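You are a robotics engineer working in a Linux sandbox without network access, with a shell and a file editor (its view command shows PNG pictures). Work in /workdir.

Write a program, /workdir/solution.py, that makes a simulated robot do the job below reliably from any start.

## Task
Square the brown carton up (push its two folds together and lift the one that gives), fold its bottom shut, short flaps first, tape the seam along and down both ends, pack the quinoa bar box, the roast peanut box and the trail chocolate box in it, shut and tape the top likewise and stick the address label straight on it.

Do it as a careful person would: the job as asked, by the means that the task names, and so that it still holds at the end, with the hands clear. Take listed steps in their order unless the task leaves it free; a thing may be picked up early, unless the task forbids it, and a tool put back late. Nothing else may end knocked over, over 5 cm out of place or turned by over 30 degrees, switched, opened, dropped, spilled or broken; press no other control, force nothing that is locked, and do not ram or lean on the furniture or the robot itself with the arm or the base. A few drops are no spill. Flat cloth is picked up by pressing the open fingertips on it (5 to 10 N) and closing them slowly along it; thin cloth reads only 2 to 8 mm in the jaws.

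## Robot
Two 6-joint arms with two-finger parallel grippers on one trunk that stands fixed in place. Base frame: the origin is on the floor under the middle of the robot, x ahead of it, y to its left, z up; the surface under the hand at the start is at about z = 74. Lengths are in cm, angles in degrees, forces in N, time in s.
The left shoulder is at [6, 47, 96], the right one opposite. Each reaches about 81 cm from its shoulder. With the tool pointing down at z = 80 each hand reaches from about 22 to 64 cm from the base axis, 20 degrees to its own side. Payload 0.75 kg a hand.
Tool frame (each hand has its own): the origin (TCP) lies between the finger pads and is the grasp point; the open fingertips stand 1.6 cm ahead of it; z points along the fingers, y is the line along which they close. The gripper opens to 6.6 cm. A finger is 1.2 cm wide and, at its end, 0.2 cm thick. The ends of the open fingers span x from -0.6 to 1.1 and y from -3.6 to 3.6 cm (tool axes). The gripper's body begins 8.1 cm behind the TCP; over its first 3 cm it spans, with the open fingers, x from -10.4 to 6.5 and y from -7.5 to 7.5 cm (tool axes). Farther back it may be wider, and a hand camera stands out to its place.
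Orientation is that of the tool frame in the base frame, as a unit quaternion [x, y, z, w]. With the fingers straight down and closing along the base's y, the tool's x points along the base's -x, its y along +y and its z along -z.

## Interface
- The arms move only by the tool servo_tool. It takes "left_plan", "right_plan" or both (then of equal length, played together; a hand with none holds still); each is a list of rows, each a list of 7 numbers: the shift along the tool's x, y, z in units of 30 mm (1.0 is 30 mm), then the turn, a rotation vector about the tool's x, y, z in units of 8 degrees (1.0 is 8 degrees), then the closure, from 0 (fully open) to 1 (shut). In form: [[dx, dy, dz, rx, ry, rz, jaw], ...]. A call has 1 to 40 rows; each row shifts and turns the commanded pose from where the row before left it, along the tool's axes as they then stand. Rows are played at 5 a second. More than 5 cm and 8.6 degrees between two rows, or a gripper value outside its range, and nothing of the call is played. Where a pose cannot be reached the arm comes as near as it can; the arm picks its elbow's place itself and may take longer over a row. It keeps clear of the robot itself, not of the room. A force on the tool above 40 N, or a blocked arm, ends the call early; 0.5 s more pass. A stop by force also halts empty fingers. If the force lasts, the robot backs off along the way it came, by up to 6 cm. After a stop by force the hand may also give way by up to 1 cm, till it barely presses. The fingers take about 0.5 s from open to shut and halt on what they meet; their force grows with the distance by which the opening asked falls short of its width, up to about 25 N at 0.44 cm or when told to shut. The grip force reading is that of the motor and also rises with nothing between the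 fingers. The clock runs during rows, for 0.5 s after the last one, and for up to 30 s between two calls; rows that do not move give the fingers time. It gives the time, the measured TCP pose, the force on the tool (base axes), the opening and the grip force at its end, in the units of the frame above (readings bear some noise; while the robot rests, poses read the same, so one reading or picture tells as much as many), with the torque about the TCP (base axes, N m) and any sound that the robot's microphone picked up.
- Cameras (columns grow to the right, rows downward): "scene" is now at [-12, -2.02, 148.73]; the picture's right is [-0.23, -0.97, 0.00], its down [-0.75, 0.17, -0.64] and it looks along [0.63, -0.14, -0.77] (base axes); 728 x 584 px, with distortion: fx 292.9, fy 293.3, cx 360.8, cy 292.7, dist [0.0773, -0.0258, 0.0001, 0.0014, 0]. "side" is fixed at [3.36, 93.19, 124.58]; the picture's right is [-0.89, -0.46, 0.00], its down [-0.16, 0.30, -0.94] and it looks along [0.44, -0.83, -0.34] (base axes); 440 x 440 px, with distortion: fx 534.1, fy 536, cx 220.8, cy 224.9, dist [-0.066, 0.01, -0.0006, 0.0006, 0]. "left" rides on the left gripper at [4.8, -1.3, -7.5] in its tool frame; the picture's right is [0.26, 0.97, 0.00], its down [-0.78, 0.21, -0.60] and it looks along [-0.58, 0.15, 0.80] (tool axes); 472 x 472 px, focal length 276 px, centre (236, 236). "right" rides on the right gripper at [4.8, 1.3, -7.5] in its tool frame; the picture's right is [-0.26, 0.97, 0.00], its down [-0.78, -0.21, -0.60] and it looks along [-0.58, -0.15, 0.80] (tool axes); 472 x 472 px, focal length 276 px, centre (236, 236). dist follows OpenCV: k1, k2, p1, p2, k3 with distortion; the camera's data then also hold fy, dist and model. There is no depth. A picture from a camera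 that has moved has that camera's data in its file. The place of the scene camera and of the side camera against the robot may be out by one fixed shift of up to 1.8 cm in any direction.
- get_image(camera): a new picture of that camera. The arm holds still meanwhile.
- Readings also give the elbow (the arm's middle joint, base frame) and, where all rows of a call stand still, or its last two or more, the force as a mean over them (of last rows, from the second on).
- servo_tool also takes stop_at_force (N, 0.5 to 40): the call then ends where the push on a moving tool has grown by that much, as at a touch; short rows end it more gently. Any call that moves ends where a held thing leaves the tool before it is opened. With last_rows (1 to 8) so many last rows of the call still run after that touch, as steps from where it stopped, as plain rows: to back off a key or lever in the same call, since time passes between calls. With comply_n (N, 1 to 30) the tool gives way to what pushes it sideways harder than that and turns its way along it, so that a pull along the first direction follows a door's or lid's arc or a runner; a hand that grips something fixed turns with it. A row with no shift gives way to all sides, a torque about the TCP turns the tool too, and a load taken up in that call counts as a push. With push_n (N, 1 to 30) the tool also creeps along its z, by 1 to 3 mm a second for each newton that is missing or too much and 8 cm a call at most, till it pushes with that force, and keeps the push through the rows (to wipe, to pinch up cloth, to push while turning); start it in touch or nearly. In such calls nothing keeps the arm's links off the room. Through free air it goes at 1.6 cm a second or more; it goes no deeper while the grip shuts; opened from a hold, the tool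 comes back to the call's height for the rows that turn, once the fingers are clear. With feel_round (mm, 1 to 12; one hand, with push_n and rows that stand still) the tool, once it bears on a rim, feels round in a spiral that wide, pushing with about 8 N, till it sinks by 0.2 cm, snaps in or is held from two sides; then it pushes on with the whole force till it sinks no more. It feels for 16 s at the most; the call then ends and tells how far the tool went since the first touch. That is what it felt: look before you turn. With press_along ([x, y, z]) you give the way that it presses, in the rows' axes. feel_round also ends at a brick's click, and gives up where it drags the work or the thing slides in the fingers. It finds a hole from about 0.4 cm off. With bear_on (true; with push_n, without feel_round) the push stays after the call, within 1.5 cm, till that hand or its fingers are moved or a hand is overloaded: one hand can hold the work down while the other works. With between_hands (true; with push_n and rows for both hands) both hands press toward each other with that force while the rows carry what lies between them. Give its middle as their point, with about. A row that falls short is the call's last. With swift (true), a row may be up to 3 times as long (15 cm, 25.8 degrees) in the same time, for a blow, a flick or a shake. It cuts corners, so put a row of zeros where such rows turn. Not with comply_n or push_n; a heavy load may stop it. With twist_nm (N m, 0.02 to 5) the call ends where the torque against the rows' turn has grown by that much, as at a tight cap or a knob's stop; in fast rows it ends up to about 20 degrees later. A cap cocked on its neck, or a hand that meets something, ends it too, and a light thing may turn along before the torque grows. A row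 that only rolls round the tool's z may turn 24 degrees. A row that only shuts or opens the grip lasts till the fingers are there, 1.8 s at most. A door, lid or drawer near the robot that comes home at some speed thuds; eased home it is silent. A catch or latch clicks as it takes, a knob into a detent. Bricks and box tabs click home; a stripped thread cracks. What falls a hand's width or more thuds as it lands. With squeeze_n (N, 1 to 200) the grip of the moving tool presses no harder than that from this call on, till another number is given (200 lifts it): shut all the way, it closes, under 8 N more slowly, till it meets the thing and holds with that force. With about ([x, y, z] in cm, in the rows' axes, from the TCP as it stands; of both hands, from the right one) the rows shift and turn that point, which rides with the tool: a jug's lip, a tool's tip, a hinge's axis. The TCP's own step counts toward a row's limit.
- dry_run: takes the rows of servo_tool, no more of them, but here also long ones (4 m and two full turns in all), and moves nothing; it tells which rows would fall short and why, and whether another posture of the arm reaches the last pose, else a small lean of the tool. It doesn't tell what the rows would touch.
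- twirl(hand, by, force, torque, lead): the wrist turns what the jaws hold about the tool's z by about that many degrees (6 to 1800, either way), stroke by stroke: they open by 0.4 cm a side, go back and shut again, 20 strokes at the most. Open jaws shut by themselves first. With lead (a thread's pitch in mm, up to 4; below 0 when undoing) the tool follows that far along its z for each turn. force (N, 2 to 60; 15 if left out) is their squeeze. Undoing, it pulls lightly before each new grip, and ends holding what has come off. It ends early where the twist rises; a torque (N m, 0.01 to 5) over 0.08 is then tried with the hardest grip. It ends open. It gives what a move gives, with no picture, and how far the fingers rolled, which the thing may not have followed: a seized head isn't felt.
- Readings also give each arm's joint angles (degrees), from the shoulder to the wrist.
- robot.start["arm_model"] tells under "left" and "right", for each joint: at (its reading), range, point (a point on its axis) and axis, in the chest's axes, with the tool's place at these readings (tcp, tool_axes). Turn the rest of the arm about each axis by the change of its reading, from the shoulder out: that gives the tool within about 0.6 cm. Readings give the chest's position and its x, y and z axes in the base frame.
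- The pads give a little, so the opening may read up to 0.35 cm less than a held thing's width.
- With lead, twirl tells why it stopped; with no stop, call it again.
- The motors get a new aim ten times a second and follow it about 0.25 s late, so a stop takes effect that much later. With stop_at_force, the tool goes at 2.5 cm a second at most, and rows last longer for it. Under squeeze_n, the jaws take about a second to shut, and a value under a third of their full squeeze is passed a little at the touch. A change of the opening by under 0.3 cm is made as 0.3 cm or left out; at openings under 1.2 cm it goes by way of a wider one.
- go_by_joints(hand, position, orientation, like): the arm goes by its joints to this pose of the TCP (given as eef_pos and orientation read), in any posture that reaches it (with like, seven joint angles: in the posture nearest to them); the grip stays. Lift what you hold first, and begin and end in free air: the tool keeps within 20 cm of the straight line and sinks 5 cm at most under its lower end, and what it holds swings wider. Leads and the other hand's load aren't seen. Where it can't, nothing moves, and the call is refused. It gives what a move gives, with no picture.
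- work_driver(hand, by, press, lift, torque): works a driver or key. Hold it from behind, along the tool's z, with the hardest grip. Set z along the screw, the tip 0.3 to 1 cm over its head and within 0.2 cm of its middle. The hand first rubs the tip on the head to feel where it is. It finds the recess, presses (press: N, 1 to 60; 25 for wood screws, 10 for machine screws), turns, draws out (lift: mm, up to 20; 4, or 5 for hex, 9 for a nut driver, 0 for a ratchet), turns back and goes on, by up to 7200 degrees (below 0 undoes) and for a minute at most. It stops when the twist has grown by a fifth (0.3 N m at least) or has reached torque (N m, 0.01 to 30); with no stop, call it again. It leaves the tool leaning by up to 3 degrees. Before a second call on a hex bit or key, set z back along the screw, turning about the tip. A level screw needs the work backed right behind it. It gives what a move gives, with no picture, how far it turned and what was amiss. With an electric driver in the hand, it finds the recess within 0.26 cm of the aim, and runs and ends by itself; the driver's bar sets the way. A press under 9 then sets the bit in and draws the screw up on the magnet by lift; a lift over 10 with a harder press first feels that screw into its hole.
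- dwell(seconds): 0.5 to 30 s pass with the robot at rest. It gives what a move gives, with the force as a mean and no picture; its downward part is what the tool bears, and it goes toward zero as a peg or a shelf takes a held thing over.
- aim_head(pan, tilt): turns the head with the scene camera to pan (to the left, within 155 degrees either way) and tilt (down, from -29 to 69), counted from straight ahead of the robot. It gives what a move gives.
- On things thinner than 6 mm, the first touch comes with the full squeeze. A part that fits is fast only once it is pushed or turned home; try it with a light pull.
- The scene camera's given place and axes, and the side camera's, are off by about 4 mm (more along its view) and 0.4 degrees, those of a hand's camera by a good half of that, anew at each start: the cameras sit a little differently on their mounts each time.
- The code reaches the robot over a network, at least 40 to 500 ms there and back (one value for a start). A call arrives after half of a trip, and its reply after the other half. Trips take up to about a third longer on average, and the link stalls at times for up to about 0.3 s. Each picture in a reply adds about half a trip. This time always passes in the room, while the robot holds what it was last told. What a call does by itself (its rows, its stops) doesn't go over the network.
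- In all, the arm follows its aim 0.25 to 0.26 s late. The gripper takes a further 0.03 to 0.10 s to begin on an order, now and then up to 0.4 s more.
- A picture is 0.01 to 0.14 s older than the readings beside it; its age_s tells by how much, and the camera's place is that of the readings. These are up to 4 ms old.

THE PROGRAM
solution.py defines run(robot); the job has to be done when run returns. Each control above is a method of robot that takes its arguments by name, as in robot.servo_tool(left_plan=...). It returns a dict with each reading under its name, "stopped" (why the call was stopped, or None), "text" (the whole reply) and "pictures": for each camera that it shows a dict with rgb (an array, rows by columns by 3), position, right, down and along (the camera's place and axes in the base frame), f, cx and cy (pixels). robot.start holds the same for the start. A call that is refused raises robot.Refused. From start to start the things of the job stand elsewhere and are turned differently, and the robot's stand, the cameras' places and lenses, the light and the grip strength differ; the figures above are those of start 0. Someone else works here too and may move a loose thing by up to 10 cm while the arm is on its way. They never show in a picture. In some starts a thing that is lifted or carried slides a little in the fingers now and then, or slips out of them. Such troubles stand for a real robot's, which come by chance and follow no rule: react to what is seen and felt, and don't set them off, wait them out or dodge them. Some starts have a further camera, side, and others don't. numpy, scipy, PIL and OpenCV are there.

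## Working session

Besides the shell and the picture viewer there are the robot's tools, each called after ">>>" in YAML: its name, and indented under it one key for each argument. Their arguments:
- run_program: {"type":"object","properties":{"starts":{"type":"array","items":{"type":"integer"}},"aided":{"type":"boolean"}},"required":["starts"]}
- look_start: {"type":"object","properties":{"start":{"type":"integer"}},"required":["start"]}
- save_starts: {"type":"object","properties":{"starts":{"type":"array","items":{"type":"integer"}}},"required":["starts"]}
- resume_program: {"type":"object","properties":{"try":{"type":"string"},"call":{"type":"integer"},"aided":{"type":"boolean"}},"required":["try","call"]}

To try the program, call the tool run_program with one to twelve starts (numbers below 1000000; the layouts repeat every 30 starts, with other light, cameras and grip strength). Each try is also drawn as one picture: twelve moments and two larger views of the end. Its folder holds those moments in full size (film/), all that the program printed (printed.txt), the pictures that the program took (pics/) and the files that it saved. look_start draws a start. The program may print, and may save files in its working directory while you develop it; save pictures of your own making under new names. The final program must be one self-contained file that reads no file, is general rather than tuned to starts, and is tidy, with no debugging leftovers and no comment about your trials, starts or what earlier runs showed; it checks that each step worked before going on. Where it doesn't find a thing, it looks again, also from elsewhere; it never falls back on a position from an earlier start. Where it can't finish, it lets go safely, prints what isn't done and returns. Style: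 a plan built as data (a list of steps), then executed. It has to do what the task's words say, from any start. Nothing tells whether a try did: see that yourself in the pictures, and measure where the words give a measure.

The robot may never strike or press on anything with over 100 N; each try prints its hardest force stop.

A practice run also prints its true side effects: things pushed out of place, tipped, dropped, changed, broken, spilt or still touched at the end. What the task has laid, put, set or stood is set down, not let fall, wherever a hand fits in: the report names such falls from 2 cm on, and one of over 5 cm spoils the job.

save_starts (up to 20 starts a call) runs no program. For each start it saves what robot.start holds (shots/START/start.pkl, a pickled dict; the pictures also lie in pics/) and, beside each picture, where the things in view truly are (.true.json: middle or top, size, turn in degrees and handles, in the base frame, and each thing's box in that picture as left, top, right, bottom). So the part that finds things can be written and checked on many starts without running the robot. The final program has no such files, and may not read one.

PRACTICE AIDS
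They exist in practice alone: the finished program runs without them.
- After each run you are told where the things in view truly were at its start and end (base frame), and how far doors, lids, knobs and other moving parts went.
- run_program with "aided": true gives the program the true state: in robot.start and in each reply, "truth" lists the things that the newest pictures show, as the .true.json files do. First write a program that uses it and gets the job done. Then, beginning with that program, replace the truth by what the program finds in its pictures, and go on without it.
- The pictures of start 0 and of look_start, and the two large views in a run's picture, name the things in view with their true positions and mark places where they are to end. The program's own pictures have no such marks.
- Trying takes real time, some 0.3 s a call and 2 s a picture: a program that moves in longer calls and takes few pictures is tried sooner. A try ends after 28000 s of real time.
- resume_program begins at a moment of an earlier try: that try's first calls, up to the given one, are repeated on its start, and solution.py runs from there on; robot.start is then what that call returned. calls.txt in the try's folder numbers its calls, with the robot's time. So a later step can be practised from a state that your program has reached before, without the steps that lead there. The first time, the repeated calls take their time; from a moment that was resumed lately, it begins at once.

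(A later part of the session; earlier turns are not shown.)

>>> run_program:
  starts: [73,309,354,375,72,320,373,310,344,318,319,301]
  aided: true

```text
start 73: the program ran to its end; ended at 1793 s after 606 calls; force stops 0; side effects: none; picture: runs/114_start73/film.png
truly, at the start (base frame, cm): quinoa bar box middle [42.0, -6.9, 75.9], turned -5.0 degrees; brown carton inside top [47.3, -31.1, 81.8], turned -115.0 degrees; roast peanut box middle [40.8, 2.9, 76.0], turned 5.0 degrees; trail chocolate box middle [52.7, -3.8, 75.5], turned -94.0 degrees; address label middle [60.9, -5.0, 81.5], turned -89.0 degrees; brown carton back bottom flap middle [36.9, -42.8, 75.1], turned to 0.0 degrees (shut 90.0, open 0.0); brown carton right bottom flap middle [35.8, -46.2, 74.4], turned to -0.0 degrees (shut 90.0, open 0.0); brown carton front bottom flap middle [43.3, -29.2, 74.2], turned to 0.0 degrees (shut 90.0, open 0.0); brown carton left bottom flap middle [45.2, -26.2, 74.8], turned to 0.0 degrees (shut 90.0, open 0.0); brown carton back wall middle [45.0, -46.6, 75.1], turned to 178.0 degrees (shut 90.0, open 0.0); brown carton left wall middle [52.8, -29.8, 74.8], turned to 2.0 degrees (shut 90.0, open 0.0); brown carton back top flap middle [53.0, -50.4, 75.1], turned to 0.0 degrees (shut 90.0, open 0.0); brown carton front top flap middle [59.4, -36.8, 74.2], turned to 0.0 degrees (shut 90.0, open 0.0); brown carton left top flap middle [60.5, -33.5, 74.8], turned to 0.0 degrees (shut 90.0, open 0.0)
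truly, at the end (base frame, cm): brown carton middle [47.5, -6.3, 79.2], turned -42.0 degrees; quinoa bar box middle [40.2, -14.4, 76.6], turned -42.0 degrees; brown carton inside top [42.4, -12.0, 74.8], turned -42.0 degrees; roast peanut box middle [44.5, -9.7, 76.5], turned -41.0 degrees; trail chocolate box middle [42.2, -13.0, 80.1], turned -133.0 degrees; address label middle [60.9, -5.0, 81.5], turned -89.0 degrees
truly, parts that move: brown carton back bottom flap turns from 90 (shut) to 0 (open) degrees: 0 at the start, -19.9 to 90.6 on the way, 90 at the end; brown carton right bottom flap turns from 90 (shut) to 0 (open) degrees: -0 at the start, -0 to 150.8 on the way, 89.7 at the end; brown carton front bottom flap turns from 90 (shut) to 0 (open) degrees: 0 at the start, -21.2 to 90.6 on the way, 90 at the end; brown carton left bottom flap turns from 90 (shut) to 0 (open) degrees: 0 at the start, 0 to 151.6 on the way, 89.7 at the end; brown carton back wall turns from 90 (shut) to 0 (open) degrees: 178 at the start, 45 to 178 on the way, 90.8 at the end; brown carton left wall turns from 90 (shut) to 0 (open) degrees: 2 at the start, 2 to 135 on the way, 89.1 at the end; brown carton back top flap turns from 90 (shut) to 0 (open) degrees: 0 at the start, -71 to 90.5 on the way, 90.4 at the end; brown carton front top flap turns from 90 (shut) to 0 (open) degrees: 0 at the start, -56.5 to 90.5 on the way, 90.5 at the end
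#566 26 stick_label TROUBLE the address label was not found
#582 26 stick_label TROUBLE the address label was not found
#598 26 stick_label TROUBLE the address label was not found
end at call 606 26 stick_label

start 309: the program ran to its end; ended at 1580 s after 562 calls; force stops 0; side effects: none; picture: runs/114_start309/film.png
truly, at the start (base frame, cm): quinoa bar box middle [36.3, -7.0, 75.9], turned 14.0 degrees; brown carton inside top [41.1, -25.8, 81.8], turned -104.0 degrees; roast peanut box middle [37.3, 1.4, 76.0], turned 9.0 degrees; trail chocolate box middle [45.9, -5.5, 75.5], turned -86.0 degrees; address label middle [56.2, -3.9, 81.5], turned -106.0 degrees; brown carton back wall middle [41.8, -41.4, 75.1], turned to 178.0 degrees (shut 90.0, open 0.0); brown carton back bottom flap middle [33.2, -39.2, 75.1], turned to 0.0 degrees (shut 90.0, open 0.0); brown carton back top flap middle [50.4, -43.5, 75.1], turned to 0.0 degrees (shut 90.0, open 0.0); brown carton front bottom flap middle [36.8, -24.7, 74.2], turned to 0.0 degrees (shut 90.0, open 0.0); brown carton left wall middle [46.3, -23.4, 74.8], turned to 2.0 degrees (shut 90.0, open 0.0); brown carton left bottom flap middle [38.1, -21.4, 74.8], turned to 0.0 degrees (shut 90.0, open 0.0); brown carton front top flap middle [54.1, -29.0, 74.2], turned to 0.0 degrees (shut 90.0, open 0.0); brown carton left top flap middle [54.5, -25.5, 74.8], turned to 0.0 degrees (shut 90.0, open 0.0); red tape gun middle [49.2, -62.9, 76.9], turned 3.0 degrees; label feeder middle [58.7, -4.6, 77.7], turned -106.0 degrees; leaflet middle [80.2, -36.3, 87.3], turned -94.0 degrees
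truly, at the end (base frame, cm): brown carton middle [42.1, -8.8, 79.2], turned -41.0 degrees; quinoa bar box middle [34.8, -17.0, 76.6], turned -43.0 degrees; roast peanut box middle [39.1, -12.3, 76.5], turned -40.0 degrees; trail chocolate box middle [36.4, -15.9, 80.1], turned -132.0 degrees; address label middle [39.5, -12.3, 84.5], turned -131.0 degrees; red tape gun middle [50.1, -63.0, 76.9], turned 3.0 degrees
truly, parts that move: brown carton back wall turns from 90 (shut) to 0 (open) degrees: 178 at the start, 45 to 178 on the way, 92.5 at the end; brown carton back bottom flap turns from 90 (shut) to 0 (open) degrees: 0 at the start, -21.1 to 90.4 on the way, 90 at the end; brown carton back top flap turns from 90 (shut) to 0 (open) degrees: 0 at the start, -70.2 to 90.4 on the way, 90.2 at the end; brown carton front bottom flap turns from 90 (shut) to 0 (open) degrees: 0 at the start, -19.5 to 90.4 on the way, 90 at the end; brown carton left wall turns from 90 (shut) to 0 (open) degrees: 2 at the start, 2 to 135 on the way, 87.5 at the end; brown carton left bottom flap turns from 90 (shut) to 0 (open) degrees: 0 at the start, 0 to 151.7 on the way, 89.7 at the end; brown carton front top flap turns from 90 (shut) to 0 (open) degrees: 0 at the start, -55.9 to 90.4 on the way, 90.3 at the end; brown carton left top flap turns from 90 (shut) to 0 (open) degrees: 0 at the start, 0 to 151.6 on the way, 91.7 at the end
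end at call 562 26 stick_label

start 354: the program ran to its end; ended at 802 s after 296 calls; force stops 0; side effects: none; picture: runs/114_start354/film.png
truly, at the start (base frame, cm): quinoa bar box middle [41.5, 2.0, 75.9], turned 0.0 degrees; brown carton inside top [47.0, -17.5, 81.8], turned -90.0 degrees; roast peanut box middle [42.5, 12.0, 76.0], turned 0.0 degrees; trail chocolate box middle [52.5, 6.0, 75.5], turned -90.0 degrees; address label middle [62.9, 6.0, 81.5], turned -90.0 degrees; brown carton back bottom flap middle [42.6, -32.5, 75.1], turned to 0.0 degrees (shut 90.0, open 0.0); brown carton right bottom flap middle [43.0, -36.0, 74.4], turned to -0.0 degrees (shut 90.0, open 0.0); brown carton left bottom flap middle [43.0, -14.0, 74.8], turned to 0.0 degrees (shut 90.0, open 0.0); brown carton front bottom flap middle [42.6, -17.5, 74.2], turned to 0.0 degrees (shut 90.0, open 0.0); brown carton back wall middle [51.5, -32.5, 75.1], turned to 178.0 degrees (shut 90.0, open 0.0); brown carton right wall middle [51.5, -36.0, 74.4], turned to 2.0 degrees (shut 90.0, open 0.0); brown carton left wall middle [51.5, -14.0, 74.8], turned to 2.0 degrees (shut 90.0, open 0.0); brown carton back top flap middle [60.4, -32.5, 75.1], turned to 0.0 degrees (shut 90.0, open 0.0); label feeder middle [65.5, 6.0, 77.7], turned -90.0 degrees; brown carton right top flap middle [60.0, -36.0, 74.4], turned to -0.0 degrees (shut 90.0, open 0.0); brown carton front top flap middle [60.4, -17.5, 74.2], turned to 0.0 degrees (shut 90.0, open 0.0)
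truly, at the end (base frame, cm): brown carton middle [46.1, -6.5, 86.6], turned 138.0 degrees; quinoa bar box middle [47.0, 30.4, 75.9], turned -90.0 degrees; brown carton inside top [41.0, -12.2, 91.1], turned 138.0 degrees; roast peanut box middle [37.3, 31.3, 76.0], turned -90.0 degrees; trail chocolate box middle [56.6, 29.2, 75.5], turned -91.0 degrees; address label middle [62.9, 6.0, 81.5], turned -90.0 degrees
truly, parts that move: brown carton back bottom flap turns from 90 (shut) to 0 (open) degrees: 0 at the start, -21 to 90.4 on the way, 53.3 at the end; brown carton right bottom flap turns from 90 (shut) to 0 (open) degrees: -0 at the start, -0 to 151.5 on the way, 91.4 at the end; brown carton left bottom flap turns from 90 (shut) to 0 (open) degrees: 0 at the start, 0 to 151.6 on the way, 91.7 at the end; brown carton front bottom flap turns from 90 (shut) to 0 (open) degrees: 0 at the start, -19.8 to 90.4 on the way, 53.3 at the end; brown carton back wall turns from 90 (shut) to 0 (open) degrees: 178 at the start, 45 to 178 on the way, 92.6 at the end; brown carton right wall turns from 90 (shut) to 0 (open) degrees: 2 at the start, 2 to 135 on the way, 87.4 at the end; brown carton left wall turns from 90 (shut) to 0 (open) degrees: 2 at the start, 2 to 135 on the way, 87.4 at the end; brown carton back top flap turns from 90 (shut) to 0 (open) degrees: 0 at the start, -0.4 to 3.3 on the way, 1.4 at the end
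#245 13 check_tape TROUBLE the move was stopped: stopped in row 8 (right hand): the held thing left the tool; the commanded pose is now the measured one
#260 13 check_tape TROUBLE the tape gun was not found
#275 13 check_tape TROUBLE the tape gun was not found
#290 13 check_tape TROUBLE the tape gun was not found
GAVE UP tape the bottom the tape gun was not found
end at call 296 13 check_tape

start 375: the program ran to its end; ended at 1541 s after 548 calls; force stops 0; side effects: none; picture: runs/114_start375/film.png
truly, at the start (base frame, cm): brown carton middle [47.9, -19.3, 74.2], turned -83.0 degrees; quinoa bar box middle [42.7, 3.3, 75.9], turned -16.0 degrees; brown carton inside top [43.5, -19.8, 81.8], turned -83.0 degrees; roast peanut box middle [41.4, 11.7, 76.0], turned 8.0 degrees; trail chocolate box middle [53.2, 6.2, 75.5], turned -73.0 degrees; address label middle [62.7, 6.5, 81.5], turned -84.0 degrees; brown carton left bottom flap middle [39.0, -16.9, 74.8], turned to 0.0 degrees (shut 90.0, open 0.0); brown carton front bottom flap middle [39.1, -20.4, 74.2], turned to 0.0 degrees (shut 90.0, open 0.0); brown carton left wall middle [47.4, -15.8, 74.8], turned to 2.0 degrees (shut 90.0, open 0.0); brown carton back bottom flap middle [41.0, -35.3, 75.1], turned to 0.0 degrees (shut 90.0, open 0.0); brown carton back wall middle [49.8, -34.1, 75.1], turned to 178.0 degrees (shut 90.0, open 0.0); brown carton left top flap middle [55.9, -14.7, 74.8], turned to 0.0 degrees (shut 90.0, open 0.0); brown carton front top flap middle [56.7, -18.1, 74.2], turned to 0.0 degrees (shut 90.0, open 0.0); brown carton back top flap middle [58.6, -33.0, 75.1], turned to 0.0 degrees (shut 90.0, open 0.0)
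truly, at the end (base frame, cm): brown carton middle [47.0, -7.1, 79.2], turned -44.0 degrees; quinoa bar box middle [39.9, -15.4, 76.6], turned -44.0 degrees; brown carton inside top [41.7, -12.6, 74.8], turned -44.0 degrees; roast peanut box middle [44.0, -10.7, 76.5], turned -45.0 degrees; trail chocolate box middle [41.2, -13.8, 80.1], turned -133.0 degrees; address label middle [43.8, -10.4, 84.5], turned -133.0 degrees; red tape gun middle [55.7, -53.7, 76.9], turned 9.0 degrees
truly, parts that move: brown carton left bottom flap turns from 90 (shut) to 0 (open) degrees: 0 at the start, 0 to 151.4 on the way, 89.7 at the end; brown carton front bottom flap turns from 90 (shut) to 0 (open) degrees: 0 at the start, -21.5 to 90.5 on the way, 90 at the end; brown carton left wall turns from 90 (shut) to 0 (open) degrees: 2 at the start, 2 to 135 on the way, 88.1 at the end; brown carton back bottom flap turns from 90 (shut) to 0 (open) degrees: 0 at the start, -21.2 to 90.4 on the way, 90 at the end; brown carton back wall turns from 90 (shut) to 0 (open) degrees: 178 at the start, 45 to 178 on the way, 91.9 at the end; brown carton left top flap turns from 90 (shut) to 0 (open) degrees: 0 at the start, 0 to 151 on the way, 91.5 at the end; brown carton front top flap turns from 90 (shut) to 0 (open) degrees: 0 at the start, -56.2 to 90.4 on the way, 90.4 at the end; brown carton back top flap turns from 90 (shut) to 0 (open) degrees: 0 at the start, -70.9 to 90.4 on the way, 90.3 at the end
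end at call 548 26 stick_label

start 72: the program ran to its end; ended at 1631 s after 560 calls; force stops 0; side effects: none; picture: runs/114_start72/film.png
truly, at the start (base frame, cm): brown carton middle [46.9, -16.9, 74.2], turned -71.0 degrees; quinoa bar box middle [42.8, 3.5, 75.9], turned 1.0 degrees; brown carton inside top [42.7, -18.3, 81.8], turned -71.0 degrees; roast peanut box middle [41.4, 11.0, 76.0], turned 5.0 degrees; trail chocolate box middle [54.2, 5.3, 75.5], turned -76.0 degrees; address label middle [64.1, 6.0, 81.5], turned -82.0 degrees; brown carton left bottom flap middle [37.8, -16.3, 74.8], turned to 0.0 degrees (shut 90.0, open 0.0); brown carton front bottom flap middle [38.5, -19.7, 74.2], turned to 0.0 degrees (shut 90.0, open 0.0); brown carton left wall middle [45.8, -13.5, 74.8], turned to 2.0 degrees (shut 90.0, open 0.0); brown carton back bottom flap middle [43.4, -33.9, 75.1], turned to 0.0 degrees (shut 90.0, open 0.0); brown carton back wall middle [51.8, -31.1, 75.1], turned to 178.0 degrees (shut 90.0, open 0.0); brown carton right bottom flap middle [44.9, -37.1, 74.4], turned to -0.0 degrees (shut 90.0, open 0.0); brown carton left top flap middle [53.9, -10.8, 74.8], turned to 0.0 degrees (shut 90.0, open 0.0); brown carton right wall middle [52.9, -34.4, 74.4], turned to 2.0 degrees (shut 90.0, open 0.0); brown carton front top flap middle [55.4, -14.0, 74.2], turned to 0.0 degrees (shut 90.0, open 0.0); brown carton back top flap middle [60.2, -28.2, 75.1], turned to 0.0 degrees (shut 90.0, open 0.0)
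truly, at the end (base frame, cm): quinoa bar box middle [39.8, -15.0, 76.6], turned -41.0 degrees; brown carton inside top [41.8, -12.3, 74.8], turned -42.0 degrees; roast peanut box middle [43.7, -10.3, 76.5], turned -41.0 degrees; trail chocolate box middle [41.7, -13.7, 80.1], turned -133.0 degrees; address label middle [43.7, -9.8, 84.5], turned -130.0 degrees
truly, parts that move: brown carton left bottom flap turns from 90 (shut) to 0 (open) degrees: 0 at the start, 0 to 151.3 on the way, 89.7 at the end; brown carton front bottom flap turns from 90 (shut) to 0 (open) degrees: 0 at the start, -20.9 to 90.4 on the way, 90 at the end; brown carton left wall turns from 90 (shut) to 0 (open) degrees: 2 at the start, 2 to 135 on the way, 87.9 at the end; brown carton back bottom flap turns from 90 (shut) to 0 (open) degrees: 0 at the start, -22.8 to 90.4 on the way, 90 at the end; brown carton back wall turns from 90 (shut) to 0 (open) degrees: 178 at the start, 45 to 178 on the way, 92.1 at the end; brown carton right bottom flap turns from 90 (shut) to 0 (open) degrees: -0 at the start, -0 to 151 on the way, 89.7 at the end; brown carton left top flap turns from 90 (shut) to 0 (open) degrees: 0 at the start, 0 to 150.9 on the way, 92.7 at the end; brown carton right wall turns from 90 (shut) to 0 (open) degrees: 2 at the start, 2 to 135 on the way, 87.9 at the end
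end at call 560 26 stick_label

start 320: the program ran to its end; ended at 1611 s after 577 calls; force stops 0; side effects: none; picture: runs/114_start320/film.png
truly, at the start (base frame, cm): quinoa bar box middle [40.8, 3.3, 75.9], turned -6.0 degrees; brown carton inside top [44.7, -15.9, 81.8], turned -102.0 degrees; roast peanut box middle [42.7, 11.3, 76.0], turned 10.0 degrees; trail chocolate box middle [51.2, 4.7, 75.5], turned -93.0 degrees; address label middle [60.7, 6.9, 81.5], turned -79.0 degrees; brown carton front bottom flap middle [40.4, -15.0, 74.2], turned to 0.0 degrees (shut 90.0, open 0.0); brown carton left bottom flap middle [41.5, -11.7, 74.8], turned to 0.0 degrees (shut 90.0, open 0.0); brown carton back bottom flap middle [37.3, -29.7, 75.1], turned to 0.0 degrees (shut 90.0, open 0.0); brown carton left wall middle [49.8, -13.4, 74.8], turned to 2.0 degrees (shut 90.0, open 0.0); brown carton back wall middle [46.0, -31.5, 75.1], turned to 178.0 degrees (shut 90.0, open 0.0); brown carton left top flap middle [58.1, -15.1, 74.8], turned to 0.0 degrees (shut 90.0, open 0.0); brown carton front top flap middle [57.8, -18.7, 74.2], turned to 0.0 degrees (shut 90.0, open 0.0); brown carton back top flap middle [54.7, -33.3, 75.1], turned to 0.0 degrees (shut 90.0, open 0.0); label feeder middle [63.2, 7.4, 77.7], turned -79.0 degrees
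truly, at the end (base frame, cm): brown carton middle [42.5, -7.4, 79.2], turned -30.0 degrees; quinoa bar box middle [37.3, -16.8, 76.6], turned -29.0 degrees; brown carton inside top [38.7, -14.1, 74.8], turned -30.0 degrees; roast peanut box middle [40.2, -11.7, 76.7], turned -28.0 degrees; trail chocolate box middle [38.0, -15.8, 80.1], turned -119.0 degrees; address label middle [40.5, -11.3, 84.5], turned -118.0 degrees
truly, parts that move: brown carton front bottom flap turns from 90 (shut) to 0 (open) degrees: 0 at the start, -21.1 to 90.5 on the way, 90 at the end; brown carton left bottom flap turns from 90 (shut) to 0 (open) degrees: 0 at the start, 0 to 151.6 on the way, 89.7 at the end; brown carton back bottom flap turns from 90 (shut) to 0 (open) degrees: 0 at the start, -21.4 to 90.4 on the way, 90 at the end; brown carton left wall turns from 90 (shut) to 0 (open) degrees: 2 at the start, 2 to 135 on the way, 88.3 at the end; brown carton back wall turns from 90 (shut) to 0 (open) degrees: 178 at the start, 45 to 178 on the way, 91.7 at the end; brown carton left top flap turns from 90 (shut) to 0 (open) degrees: 0 at the start, 0 to 151.6 on the way, 91.8 at the end; brown carton front top flap turns from 90 (shut) to 0 (open) degrees: 0 at the start, -56 to 90.4 on the way, 90.4 at the end; brown carton back top flap turns from 90 (shut) to 0 (open) degrees: 0 at the start, -70.1 to 90.4 on the way, 90.3 at the end
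#548 26 stick_label TROUBLE the left arm cannot reach that far
end at call 577 26 stick_label

start 373: the program ran to its end; ended at 1519 s after 504 calls; force stops 1, the hardest at 41 N; side effects: parcel back top is still touched; picture: runs/114_start373/film.png
truly, at the start (base frame, cm): quinoa bar box middle [42.0, -6.9, 75.9], turned -5.0 degrees; brown carton inside top [47.3, -31.1, 81.8], turned -115.0 degrees; roast peanut box middle [40.8, 2.9, 76.0], turned 5.0 degrees; trail chocolate box middle [52.7, -3.8, 75.5], turned -94.0 degrees; address label middle [60.9, -5.0, 81.5], turned -89.0 degrees; brown carton back bottom flap middle [36.9, -42.8, 75.1], turned to 0.0 degrees (shut 90.0, open 0.0); brown carton back wall middle [45.0, -46.6, 75.1], turned to 178.0 degrees (shut 90.0, open 0.0); brown carton front bottom flap middle [43.3, -29.2, 74.2], turned to 0.0 degrees (shut 90.0, open 0.0); brown carton left bottom flap middle [45.2, -26.2, 74.8], turned to 0.0 degrees (shut 90.0, open 0.0); brown carton back top flap middle [53.0, -50.4, 75.1], turned to 0.0 degrees (shut 90.0, open 0.0); brown carton left wall middle [52.8, -29.8, 74.8], turned to 2.0 degrees (shut 90.0, open 0.0); brown carton front top flap middle [59.4, -36.8, 74.2], turned to 0.0 degrees (shut 90.0, open 0.0); brown carton left top flap middle [60.5, -33.5, 74.8], turned to 0.0 degrees (shut 90.0, open 0.0); label feeder middle [63.5, -5.0, 77.7], turned -89.0 degrees
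truly, at the end (base frame, cm): brown carton middle [35.4, 6.7, 85.6], turned -155.0 degrees; quinoa bar box middle [47.0, 20.7, 75.9], turned -89.0 degrees; roast peanut box middle [37.3, 21.5, 76.0], turned -89.0 degrees; trail chocolate box middle [56.5, 19.9, 75.5], turned -89.0 degrees; address label middle [60.9, -5.0, 81.5], turned -89.0 degrees; brown carton front top flap middle [27.4, 10.6, 85.1], turned to 1.1 degrees (shut 90.0, open 0.0); brown carton right top flap middle [23.5, 3.2, 96.0], turned to 0.1 degrees (shut 90.0, open 0.0)
truly, parts that move: brown carton back bottom flap turns from 90 (shut) to 0 (open) degrees: 0 at the start, -22.1 to 90.4 on the way, 89.9 at the end; brown carton back wall turns from 90 (shut) to 0 (open) degrees: 178 at the start, 45 to 178 on the way, 92.6 at the end; brown carton front bottom flap turns from 90 (shut) to 0 (open) degrees: 0 at the start, -22.8 to 90.4 on the way, 90 at the end; brown carton left bottom flap turns from 90 (shut) to 0 (open) degrees: 0 at the start, 0 to 151.9 on the way, 90.6 at the end; brown carton back top flap turns from 90 (shut) to 0 (open) degrees: 0 at the start, -0.7 to 9.5 on the way, 1.4 at the end; brown carton left wall turns from 90 (shut) to 0 (open) degrees: 2 at the start, 2 to 135 on the way, 87.4 at the end; brown carton front top flap turns from 90 (shut) to 0 (open) degrees: 0 at the start, -1.1 to 5.7 on the way, 1.1 at the end; brown carton left top flap turns from 90 (shut) to 0 (open) degrees: 0 at the start, 0 to 0.6 on the way, 0.5 at the end
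#196 9 fold_short TROUBLE the move was stopped: stopped in row 3 (left hand): the force on the tool passed its limit at 41 N (the readings are from after the stop); the command
#228 9 fold_short TROUBLE a flap has sprung back
#413 14 turn_over TROUBLE the carton was not found
#427 14 turn_over TROUBLE the carton was not found
#441 14 turn_over TROUBLE the carton has slipped from the hands
#448 15 bend TROUBLE the left arm cannot reach that far
#470 15 bend TROUBLE the carton was not found
#484 15 bend TROUBLE the carton was not found
#498 15 bend TROUBLE the carton was not found
GAVE UP spread the top flaps the carton was not found
end at call 504 15 bend

start 310: the program ran to its end; ended at 1692 s after 621 calls; force stops 0; side effects: none; picture: runs/114_start310/film.png
truly, at the start (base frame, cm): quinoa bar box middle [40.7, 2.6, 75.9], turned -1.0 degrees; brown carton inside top [49.0, -16.2, 81.8], turned -101.0 degrees; roast peanut box middle [41.8, 12.8, 76.0], turned -19.0 degrees; trail chocolate box middle [52.5, 4.0, 75.5], turned -67.0 degrees; address label middle [63.2, 4.7, 81.5], turned -74.0 degrees; brown carton left bottom flap middle [45.7, -12.0, 74.8], turned to 0.0 degrees (shut 90.0, open 0.0); brown carton front bottom flap middle [44.6, -15.3, 74.2], turned to 0.0 degrees (shut 90.0, open 0.0); brown carton back bottom flap middle [41.8, -30.1, 75.1], turned to 0.0 degrees (shut 90.0, open 0.0); brown carton right bottom flap middle [41.5, -33.6, 74.4], turned to -0.0 degrees (shut 90.0, open 0.0); brown carton left wall middle [54.0, -13.6, 74.8], turned to 2.0 degrees (shut 90.0, open 0.0); brown carton back wall middle [50.5, -31.7, 75.1], turned to 178.0 degrees (shut 90.0, open 0.0); brown carton right wall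 middle [49.9, -35.2, 74.4], turned to 2.0 degrees (shut 90.0, open 0.0); brown carton left top flap middle [62.4, -15.2, 74.8], turned to 0.0 degrees (shut 90.0, open 0.0); brown carton front top flap middle [62.1, -18.7, 74.2], turned to 0.0 degrees (shut 90.0, open 0.0)
truly, at the end (base frame, cm): quinoa bar box middle [40.0, -14.9, 76.6], turned -43.0 degrees; brown carton inside top [42.0, -12.3, 74.8], turned -43.0 degrees; roast peanut box middle [44.1, -10.3, 76.5], turned -43.0 degrees; trail chocolate box middle [41.4, -13.4, 80.1], turned -132.0 degrees; address label middle [44.2, -9.8, 84.5], turned -132.0 degrees; red tape gun middle [62.2, -60.3, 76.9], turned 3.0 degrees
truly, parts that move: brown carton left bottom flap turns from 90 (shut) to 0 (open) degrees: 0 at the start, 0 to 151.8 on the way, 89.7 at the end; brown carton front bottom flap turns from 90 (shut) to 0 (open) degrees: 0 at the start, -18.3 to 90.8 on the way, 90 at the end; brown carton back bottom flap turns from 90 (shut) to 0 (open) degrees: 0 at the start, -17.7 to 90.7 on the way, 90 at the end; brown carton right bottom flap turns from 90 (shut) to 0 (open) degrees: -0 at the start, -0 to 151.5 on the way, 89.7 at the end; brown carton left wall turns from 90 (shut) to 0 (open) degrees: 2 at the start, 2 to 135 on the way, 89.1 at the end; brown carton back wall turns from 90 (shut) to 0 (open) degrees: 178 at the start, 45 to 178 on the way, 90.9 at the end; brown carton right wall turns from 90 (shut) to 0 (open) degrees: 2 at the start, 2 to 135 on the way, 89.1 at the end; brown carton left top flap turns from 90 (shut) to 0 (open) degrees: 0 at the start, 0 to 151.4 on the way, 93 at the end
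#184 9 fold_short TROUBLE a flap has sprung back
#407 18 pack TROUBLE the move was stopped: stopped in row 4 (left hand): the held thing left the tool; the commanded pose is now the measured one
end at call 621 26 stick_label

start 344: the program ran to its end; ended at 1649 s after 569 calls; force stops 0; side effects: none; picture: runs/114_start344/film.png
truly, at the start (base frame, cm): brown carton middle [46.2, -15.7, 74.2], turned -94.0 degrees; quinoa bar box middle [39.5, 0.9, 75.9], turned -10.0 degrees; brown carton inside top [41.8, -15.4, 81.8], turned -94.0 degrees; roast peanut box middle [41.4, 10.1, 76.0], turned -7.0 degrees; trail chocolate box middle [52.6, 5.7, 75.5], turned -97.0 degrees; address label middle [60.6, 7.7, 81.5], turned -89.0 degrees; brown carton back bottom flap middle [36.3, -30.1, 75.1], turned to 0.0 degrees (shut 90.0, open 0.0); brown carton back wall middle [45.2, -30.7, 75.1], turned to 178.0 degrees (shut 90.0, open 0.0); brown carton front bottom flap middle [37.4, -15.1, 74.2], turned to 0.0 degrees (shut 90.0, open 0.0); brown carton left bottom flap middle [38.0, -11.6, 74.8], turned to 0.0 degrees (shut 90.0, open 0.0); brown carton left wall middle [46.4, -12.2, 74.8], turned to 2.0 degrees (shut 90.0, open 0.0); brown carton back top flap middle [54.1, -31.3, 75.1], turned to 0.0 degrees (shut 90.0, open 0.0); brown carton front top flap middle [55.1, -16.3, 74.2], turned to 0.0 degrees (shut 90.0, open 0.0); brown carton left top flap middle [54.9, -12.8, 74.8], turned to 0.0 degrees (shut 90.0, open 0.0); label feeder middle [63.2, 7.7, 77.7], turned -89.0 degrees; red tape gun middle [55.2, -54.6, 76.9], turned 22.0 degrees
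truly, at the end (base frame, cm): quinoa bar box middle [40.7, -15.0, 76.6], turned -43.0 degrees; brown carton inside top [42.5, -12.1, 74.8], turned -43.0 degrees; roast peanut box middle [44.6, -10.6, 76.5], turned -43.0 degrees; trail chocolate box middle [42.0, -13.6, 80.1], turned -132.0 degrees; address label middle [44.6, -9.7, 84.5], turned -131.0 degrees; red tape gun middle [56.9, -54.7, 76.9], turned 25.0 degrees
truly, parts that move: brown carton back bottom flap turns from 90 (shut) to 0 (open) degrees: 0 at the start, -20.8 to 90.4 on the way, 90 at the end; brown carton back wall turns from 90 (shut) to 0 (open) degrees: 178 at the start, 45 to 178 on the way, 91.9 at the end; brown carton front bottom flap turns from 90 (shut) to 0 (open) degrees: 0 at the start, -20.3 to 90.4 on the way, 90 at the end; brown carton left bottom flap turns from 90 (shut) to 0 (open) degrees: 0 at the start, 0 to 151.5 on the way, 89.7 at the end; brown carton left wall turns from 90 (shut) to 0 (open) degrees: 2 at the start, 2 to 135 on the way, 88.1 at the end; brown carton back top flap turns from 90 (shut) to 0 (open) degrees: 0 at the start, -70.6 to 90.4 on the way, 90.2 at the end; brown carton front top flap turns from 90 (shut) to 0 (open) degrees: 0 at the start, -55.5 to 90.4 on the way, 90.3 at the end; brown carton left top flap turns from 90 (shut) to 0 (open) degrees: 0 at the start, 0 to 151 on the way, 91.4 at the end
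#71 4 set_aside TROUBLE the move was stopped: stopped in row 4 (left hand): the held thing left the tool; the commanded pose is now the measured one
#73 4 set_aside TROUBLE the move was stopped: stopped in row 1 (left hand): the held thing left the tool; the commanded pose is now the measured one
end at call 569 26 stick_label

start 318: the program ran to its end; ended at 1617 s after 546 calls; force stops 0; side effects: roast peanut box was let fall 2 cm into its place; picture: runs/114_start318/film.png
truly, at the start (base frame, cm): brown carton middle [46.2, -19.2, 74.2], turned -94.0 degrees; quinoa bar box middle [34.8, -1.3, 75.9], turned -4.0 degrees; brown carton inside top [41.7, -18.8, 81.8], turned -94.0 degrees; roast peanut box middle [38.5, 5.7, 76.0], turned 1.0 degrees; trail chocolate box middle [49.2, 2.1, 75.5], turned -84.0 degrees; address label middle [57.3, 0.7, 81.5], turned -93.0 degrees; brown carton back bottom flap middle [36.3, -33.5, 75.1], turned to 0.0 degrees (shut 90.0, open 0.0); brown carton back wall middle [45.1, -34.1, 75.1], turned to 178.0 degrees (shut 90.0, open 0.0); brown carton front bottom flap middle [37.3, -18.5, 74.2], turned to 0.0 degrees (shut 90.0, open 0.0); brown carton left bottom flap middle [37.9, -15.1, 74.8], turned to 0.0 degrees (shut 90.0, open 0.0); brown carton left wall middle [46.4, -15.7, 74.8], turned to 2.0 degrees (shut 90.0, open 0.0); brown carton right bottom flap middle [36.4, -37.0, 74.4], turned to -0.0 degrees (shut 90.0, open 0.0); brown carton back top flap middle [54.0, -34.7, 75.1], turned to 0.0 degrees (shut 90.0, open 0.0); brown carton front top flap middle [55.0, -19.8, 74.2], turned to 0.0 degrees (shut 90.0, open 0.0); brown carton left top flap middle [54.9, -16.3, 74.8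], turned to 0.0 degrees (shut 90.0, open 0.0); label feeder middle [59.9, 0.5, 77.7], turned -93.0 degrees
truly, at the end (base frame, cm): brown carton middle [42.2, -9.2, 79.2], turned -45.0 degrees; quinoa bar box middle [34.9, -16.8, 76.6], turned -43.0 degrees; brown carton inside top [36.9, -14.6, 74.8], turned -45.0 degrees; roast peanut box middle [38.9, -13.3, 76.5], turned -42.0 degrees; trail chocolate box middle [36.1, -16.3, 80.1], turned -134.0 degrees; address label middle [39.4, -12.6, 84.5], turned -134.0 degrees; red tape gun middle [48.5, -58.7, 76.9], turned 21.0 degrees
truly, parts that move: brown carton back bottom flap turns from 90 (shut) to 0 (open) degrees: 0 at the start, -19.5 to 90.4 on the way, 90 at the end; brown carton back wall turns from 90 (shut) to 0 (open) degrees: 178 at the start, 45 to 178 on the way, 92.6 at the end; brown carton front bottom flap turns from 90 (shut) to 0 (open) degrees: 0 at the start, -19.9 to 90.4 on the way, 90 at the end; brown carton left bottom flap turns from 90 (shut) to 0 (open) degrees: 0 at the start, 0 to 152 on the way, 89.7 at the end; brown carton left wall turns from 90 (shut) to 0 (open) degrees: 2 at the start, 2 to 135 on the way, 87.4 at the end; brown carton right bottom flap turns from 90 (shut) to 0 (open) degrees: -0 at the start, -0 to 151.9 on the way, 89.7 at the end; brown carton back top flap turns from 90 (shut) to 0 (open) degrees: 0 at the start, -70.3 to 90.4 on the way, 90.2 at the end; brown carton front top flap turns from 90 (shut) to 0 (open) degrees: 0 at the start, -55.7 to 90.4 on the way, 90.3 at the end
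end at call 546 26 stick_label

start 319: the program ran to its end; ended at 1622 s after 570 calls; force stops 0; side effects: none; picture: runs/114_start319/film.png
truly, at the start (base frame, cm): brown carton middle [43.3, -31.0, 74.2], turned -91.0 degrees; quinoa bar box middle [35.0, -13.4, 75.9], turned 7.0 degrees; brown carton inside top [38.9, -30.9, 81.8], turned -91.0 degrees; roast peanut box middle [36.0, -2.2, 76.0], turned -18.0 degrees; trail chocolate box middle [46.5, -10.0, 75.5], turned -94.0 degrees; address label middle [57.6, -8.5, 81.5], turned -70.0 degrees; brown carton front bottom flap middle [34.4, -30.8, 74.2], turned to 0.0 degrees (shut 90.0, open 0.0); brown carton left bottom flap middle [34.9, -27.3, 74.8], turned to 0.0 degrees (shut 90.0, open 0.0); brown carton back bottom flap middle [34.1, -45.8, 75.1], turned to 0.0 degrees (shut 90.0, open 0.0); brown carton left wall middle [43.4, -27.5, 74.8], turned to 2.0 degrees (shut 90.0, open 0.0); brown carton right bottom flap middle [34.4, -49.3, 74.4], turned to -0.0 degrees (shut 90.0, open 0.0); brown carton back wall middle [43.0, -46.0, 75.1], turned to 178.0 degrees (shut 90.0, open 0.0); brown carton left top flap middle [51.9, -27.7, 74.8], turned to 0.0 degrees (shut 90.0, open 0.0); brown carton front top flap middle [52.2, -31.2, 74.2], turned to 0.0 degrees (shut 90.0, open 0.0); brown carton back top flap middle [51.9, -46.2, 75.1], turned to 0.0 degrees (shut 90.0, open 0.0); label feeder middle [60.1, -7.6, 77.7], turned -70.0 degrees
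truly, at the end (base frame, cm): brown carton middle [39.2, -8.5, 79.2], turned -33.0 degrees; quinoa bar box middle [33.3, -17.9, 76.6], turned -34.0 degrees; roast peanut box middle [36.5, -12.7, 76.5], turned -32.0 degrees; trail chocolate box middle [34.6, -16.6, 80.1], turned -123.0 degrees; address label middle [36.9, -12.4, 84.5], turned -120.0 degrees; red tape gun middle [57.4, -72.6, 76.9], turned 4.0 degrees
truly, parts that move: brown carton front bottom flap turns from 90 (shut) to 0 (open) degrees: 0 at the start, -18 to 90.6 on the way, 90 at the end; brown carton left bottom flap turns from 90 (shut) to 0 (open) degrees: 0 at the start, 0 to 151.6 on the way, 89.7 at the end; brown carton back bottom flap turns from 90 (shut) to 0 (open) degrees: 0 at the start, -18.6 to 90.5 on the way, 90 at the end; brown carton left wall turns from 90 (shut) to 0 (open) degrees: 2 at the start, 2 to 135 on the way, 88.8 at the end; brown carton right bottom flap turns from 90 (shut) to 0 (open) degrees: -0 at the start, -0 to 151.8 on the way, 89.7 at the end; brown carton back wall turns from 90 (shut) to 0 (open) degrees: 178 at the start, 45 to 178 on the way, 91.2 at the end; brown carton left top flap turns from 90 (shut) to 0 (open) degrees: 0 at the start, 0 to 151.1 on the way, 92.2 at the end; brown carton front top flap turns from 90 (shut) to 0 (open) degrees: 0 at the start, -53 to 90.5 on the way, 90.4 at the end
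end at call 570 26 stick_label

start 301: the program ran to its end; ended at 1522 s after 560 calls; force stops 0; side effects: none; picture: runs/114_start301/film.png
truly, at the start (base frame, cm): quinoa bar box middle [40.4, -8.8, 75.9], turned -3.0 degrees; brown carton inside top [46.5, -31.1, 81.8], turned -96.0 degrees; roast peanut box middle [41.1, 1.8, 76.0], turned 18.0 degrees; trail chocolate box middle [50.7, -6.0, 75.5], turned -93.0 degrees; address label middle [60.7, -4.8, 81.5], turned -82.0 degrees; brown carton left bottom flap middle [42.8, -27.1, 74.8], turned to 0.0 degrees (shut 90.0, open 0.0); brown carton front bottom flap middle [42.1, -30.6, 74.2], turned to 0.0 degrees (shut 90.0, open 0.0); brown carton back bottom flap middle [40.5, -45.5, 75.1], turned to 0.0 degrees (shut 90.0, open 0.0); brown carton left wall middle [51.3, -28.1, 74.8], turned to 2.0 degrees (shut 90.0, open 0.0); brown carton back wall middle [49.3, -46.4, 75.1], turned to 178.0 degrees (shut 90.0, open 0.0); brown carton right bottom flap middle [40.5, -49.0, 74.4], turned to -0.0 degrees (shut 90.0, open 0.0); brown carton right wall middle [48.9, -50.0, 74.4], turned to 2.0 degrees (shut 90.0, open 0.0); brown carton left top flap middle [59.7, -29.0, 74.8], turned to 0.0 degrees (shut 90.0, open 0.0); brown carton front top flap middle [59.7, -32.5, 74.2], turned to 0.0 degrees (shut 90.0, open 0.0); brown carton back top flap middle [58.1, -47.4, 75.1], turned to 0.0 degrees (shut 90.0, open 0.0); brown carton right top flap middle [57.4, -50.8, 74.4], turned to -0.0 degrees (shut 90.0, open 0.0)
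truly, at the end (base frame, cm): quinoa bar box middle [39.7, -15.2, 76.6], turned -45.0 degrees; brown carton inside top [41.6, -13.0, 74.8], turned -44.0 degrees; roast peanut box middle [43.4, -11.2, 76.5], turned -42.0 degrees; trail chocolate box middle [41.3, -14.0, 80.1], turned -134.0 degrees; address label middle [43.2, -10.7, 84.5], turned -135.0 degrees; red tape gun middle [60.0, -70.1, 76.9], turned 16.0 degrees
truly, parts that move: brown carton left bottom flap turns from 90 (shut) to 0 (open) degrees: 0 at the start, 0 to 151.6 on the way, 89.7 at the end; brown carton front bottom flap turns from 90 (shut) to 0 (open) degrees: 0 at the start, -20.4 to 90.4 on the way, 90 at the end; brown carton back bottom flap turns from 90 (shut) to 0 (open) degrees: 0 at the start, -23.3 to 90.4 on the way, 90 at the end; brown carton left wall turns from 90 (shut) to 0 (open) degrees: 2 at the start, 2 to 135 on the way, 87.5 at the end; brown carton back wall turns from 90 (shut) to 0 (open) degrees: 178 at the start, 45 to 178 on the way, 92.5 at the end; brown carton right bottom flap turns from 90 (shut) to 0 (open) degrees: -0 at the start, -0 to 151.3 on the way, 89.7 at the end; brown carton right wall turns from 90 (shut) to 0 (open) degrees: 2 at the start, 2 to 135 on the way, 87.5 at the end; brown carton left top flap turns from 90 (shut) to 0 (open) degrees: 0 at the start, 0 to 151.6 on the way, 91.7 at the end
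end at call 560 26 stick_label
```

```bash
cd /workdir && ls runs | tail -15 && wc -l src/*.py && cat tmp/lib.py && cat tmp/brief.sh
```

```text
111_start63
112_start63
113_start63
114_start301
114_start309
114_start310
114_start318
114_start319
114_start320
114_start344
114_start354
114_start373
114_start375
114_start72
114_start73
   132 src/10_geo.py
   160 src/20_arm.py
   100 src/30_cal.py
   133 src/35_room.py
    65 src/37_poses.py
   268 src/40_see.py
   884 src/50_job.py
   126 src/60_tape.py
    65 src/80_plan.py
    70 src/dev_post.py
    21 src/dev_pre.py
  2024 total
import pickle,glob,sys,os,numpy as np,cv2
np.set_printoptions(precision=1,suppress=True,linewidth=200)
exec(''.join(open(f).read() for f in sorted(glob.glob('/workdir/src/[0-8]*.py'))))
def load(run): return pickle.load(open(f'/workdir/runs/{run}/log.pkl','rb'))
def view(run,v):
    w=View.__new__(View); w.rgb=cv2.imread(f'/workdir/runs/{run}/'+v['name'])[:,:,::-1].copy(); w.arm=None
    w.matrix,w.dist,w.origin,w.axes=v['matrix'],v['dist'],v['origin'],v['axes']; w.meta=v; return w
def named(run,name): return view(run,next(v for v in load(run)['views'] if v['name'].startswith(name)))
import json
STARTS=sorted(int(s) for s in os.listdir('/workdir/shots'))
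def shot(s,cam='scene'):
    r=pickle.load(open(f'/workdir/shots/{s}/start.pkl','rb')); T={t['name']:t for f in glob.glob(f'/workdir/shots/{s}/pics/*.true.json') for t in json.load(open(f))['things']}
    return View(r['pictures'][cam]),T
def blk(t): return Block(vec(*t['centre']),t['yaw'],vec(*t['size']))
def sheet(ims,cols,out='/workdir/tmp/t.png'):
    ims=list(ims); ims+=[0*ims[0]]*(-len(ims)%cols); cv2.imwrite(out,np.vstack([np.hstack(ims[k:k+cols]) for k in range(0,len(ims),cols)])[:,:,::-1])
def crop(w,p,hw,hh,s,pts=(),text=''):
    c=w.project(p).round(); M=np.array([[s,0,-(c[0]-hw)*s],[0,s,-(c[1]-hh)*s]],float); im=cv2.warpAffine(w.rgb,M,(int(2*hw*s),int(2*hh*s)),flags=cv2.INTER_CUBIC)
    for q in (w.project(pts) if len(pts) else ()): cv2.circle(im,tuple((M@np.r_[q,1]).round().astype(int).tolist()),1,(0,255,255),-1)
    cv2.putText(im,str(text),(2,12),0,0.45,(0,0,0),3); cv2.putText(im,str(text),(2,12),0,0.45,(255,255,0),1); return im
def unplain(d):
    f = lambda v: globals()[v[0]](*map(f, v[1:])) if isinstance(v, tuple) and v and isinstance(v[0], str) and v[0][0].isupper() else {k: f(x) for k, x in v.items()} if isinstance(v, dict) else [f(x) for x in v] if isinstance(v, list) else v
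    return {k: f(v) for k, v in d.items()}
def job_at(run,snap):
    job=Job.__new__(Job); job.__dict__.update(unplain(load(run)['snaps'][snap]['job'])); return job
# brief.sh RUN: notes without repeated carton sightings
awk '{k=$2=="carton"?"c":"o"; if (k=="c" && p=="c" && substr($1,2)-n<2) {n=substr($1,2); next} if ($2!="--") {p=k; n=substr($1,2)} print}' runs/$1/notes.txt | grep -v "carton.*90. 90. 90. 90" | sed -e 's/  */ /g' | cut -c1-${2:-150}
```

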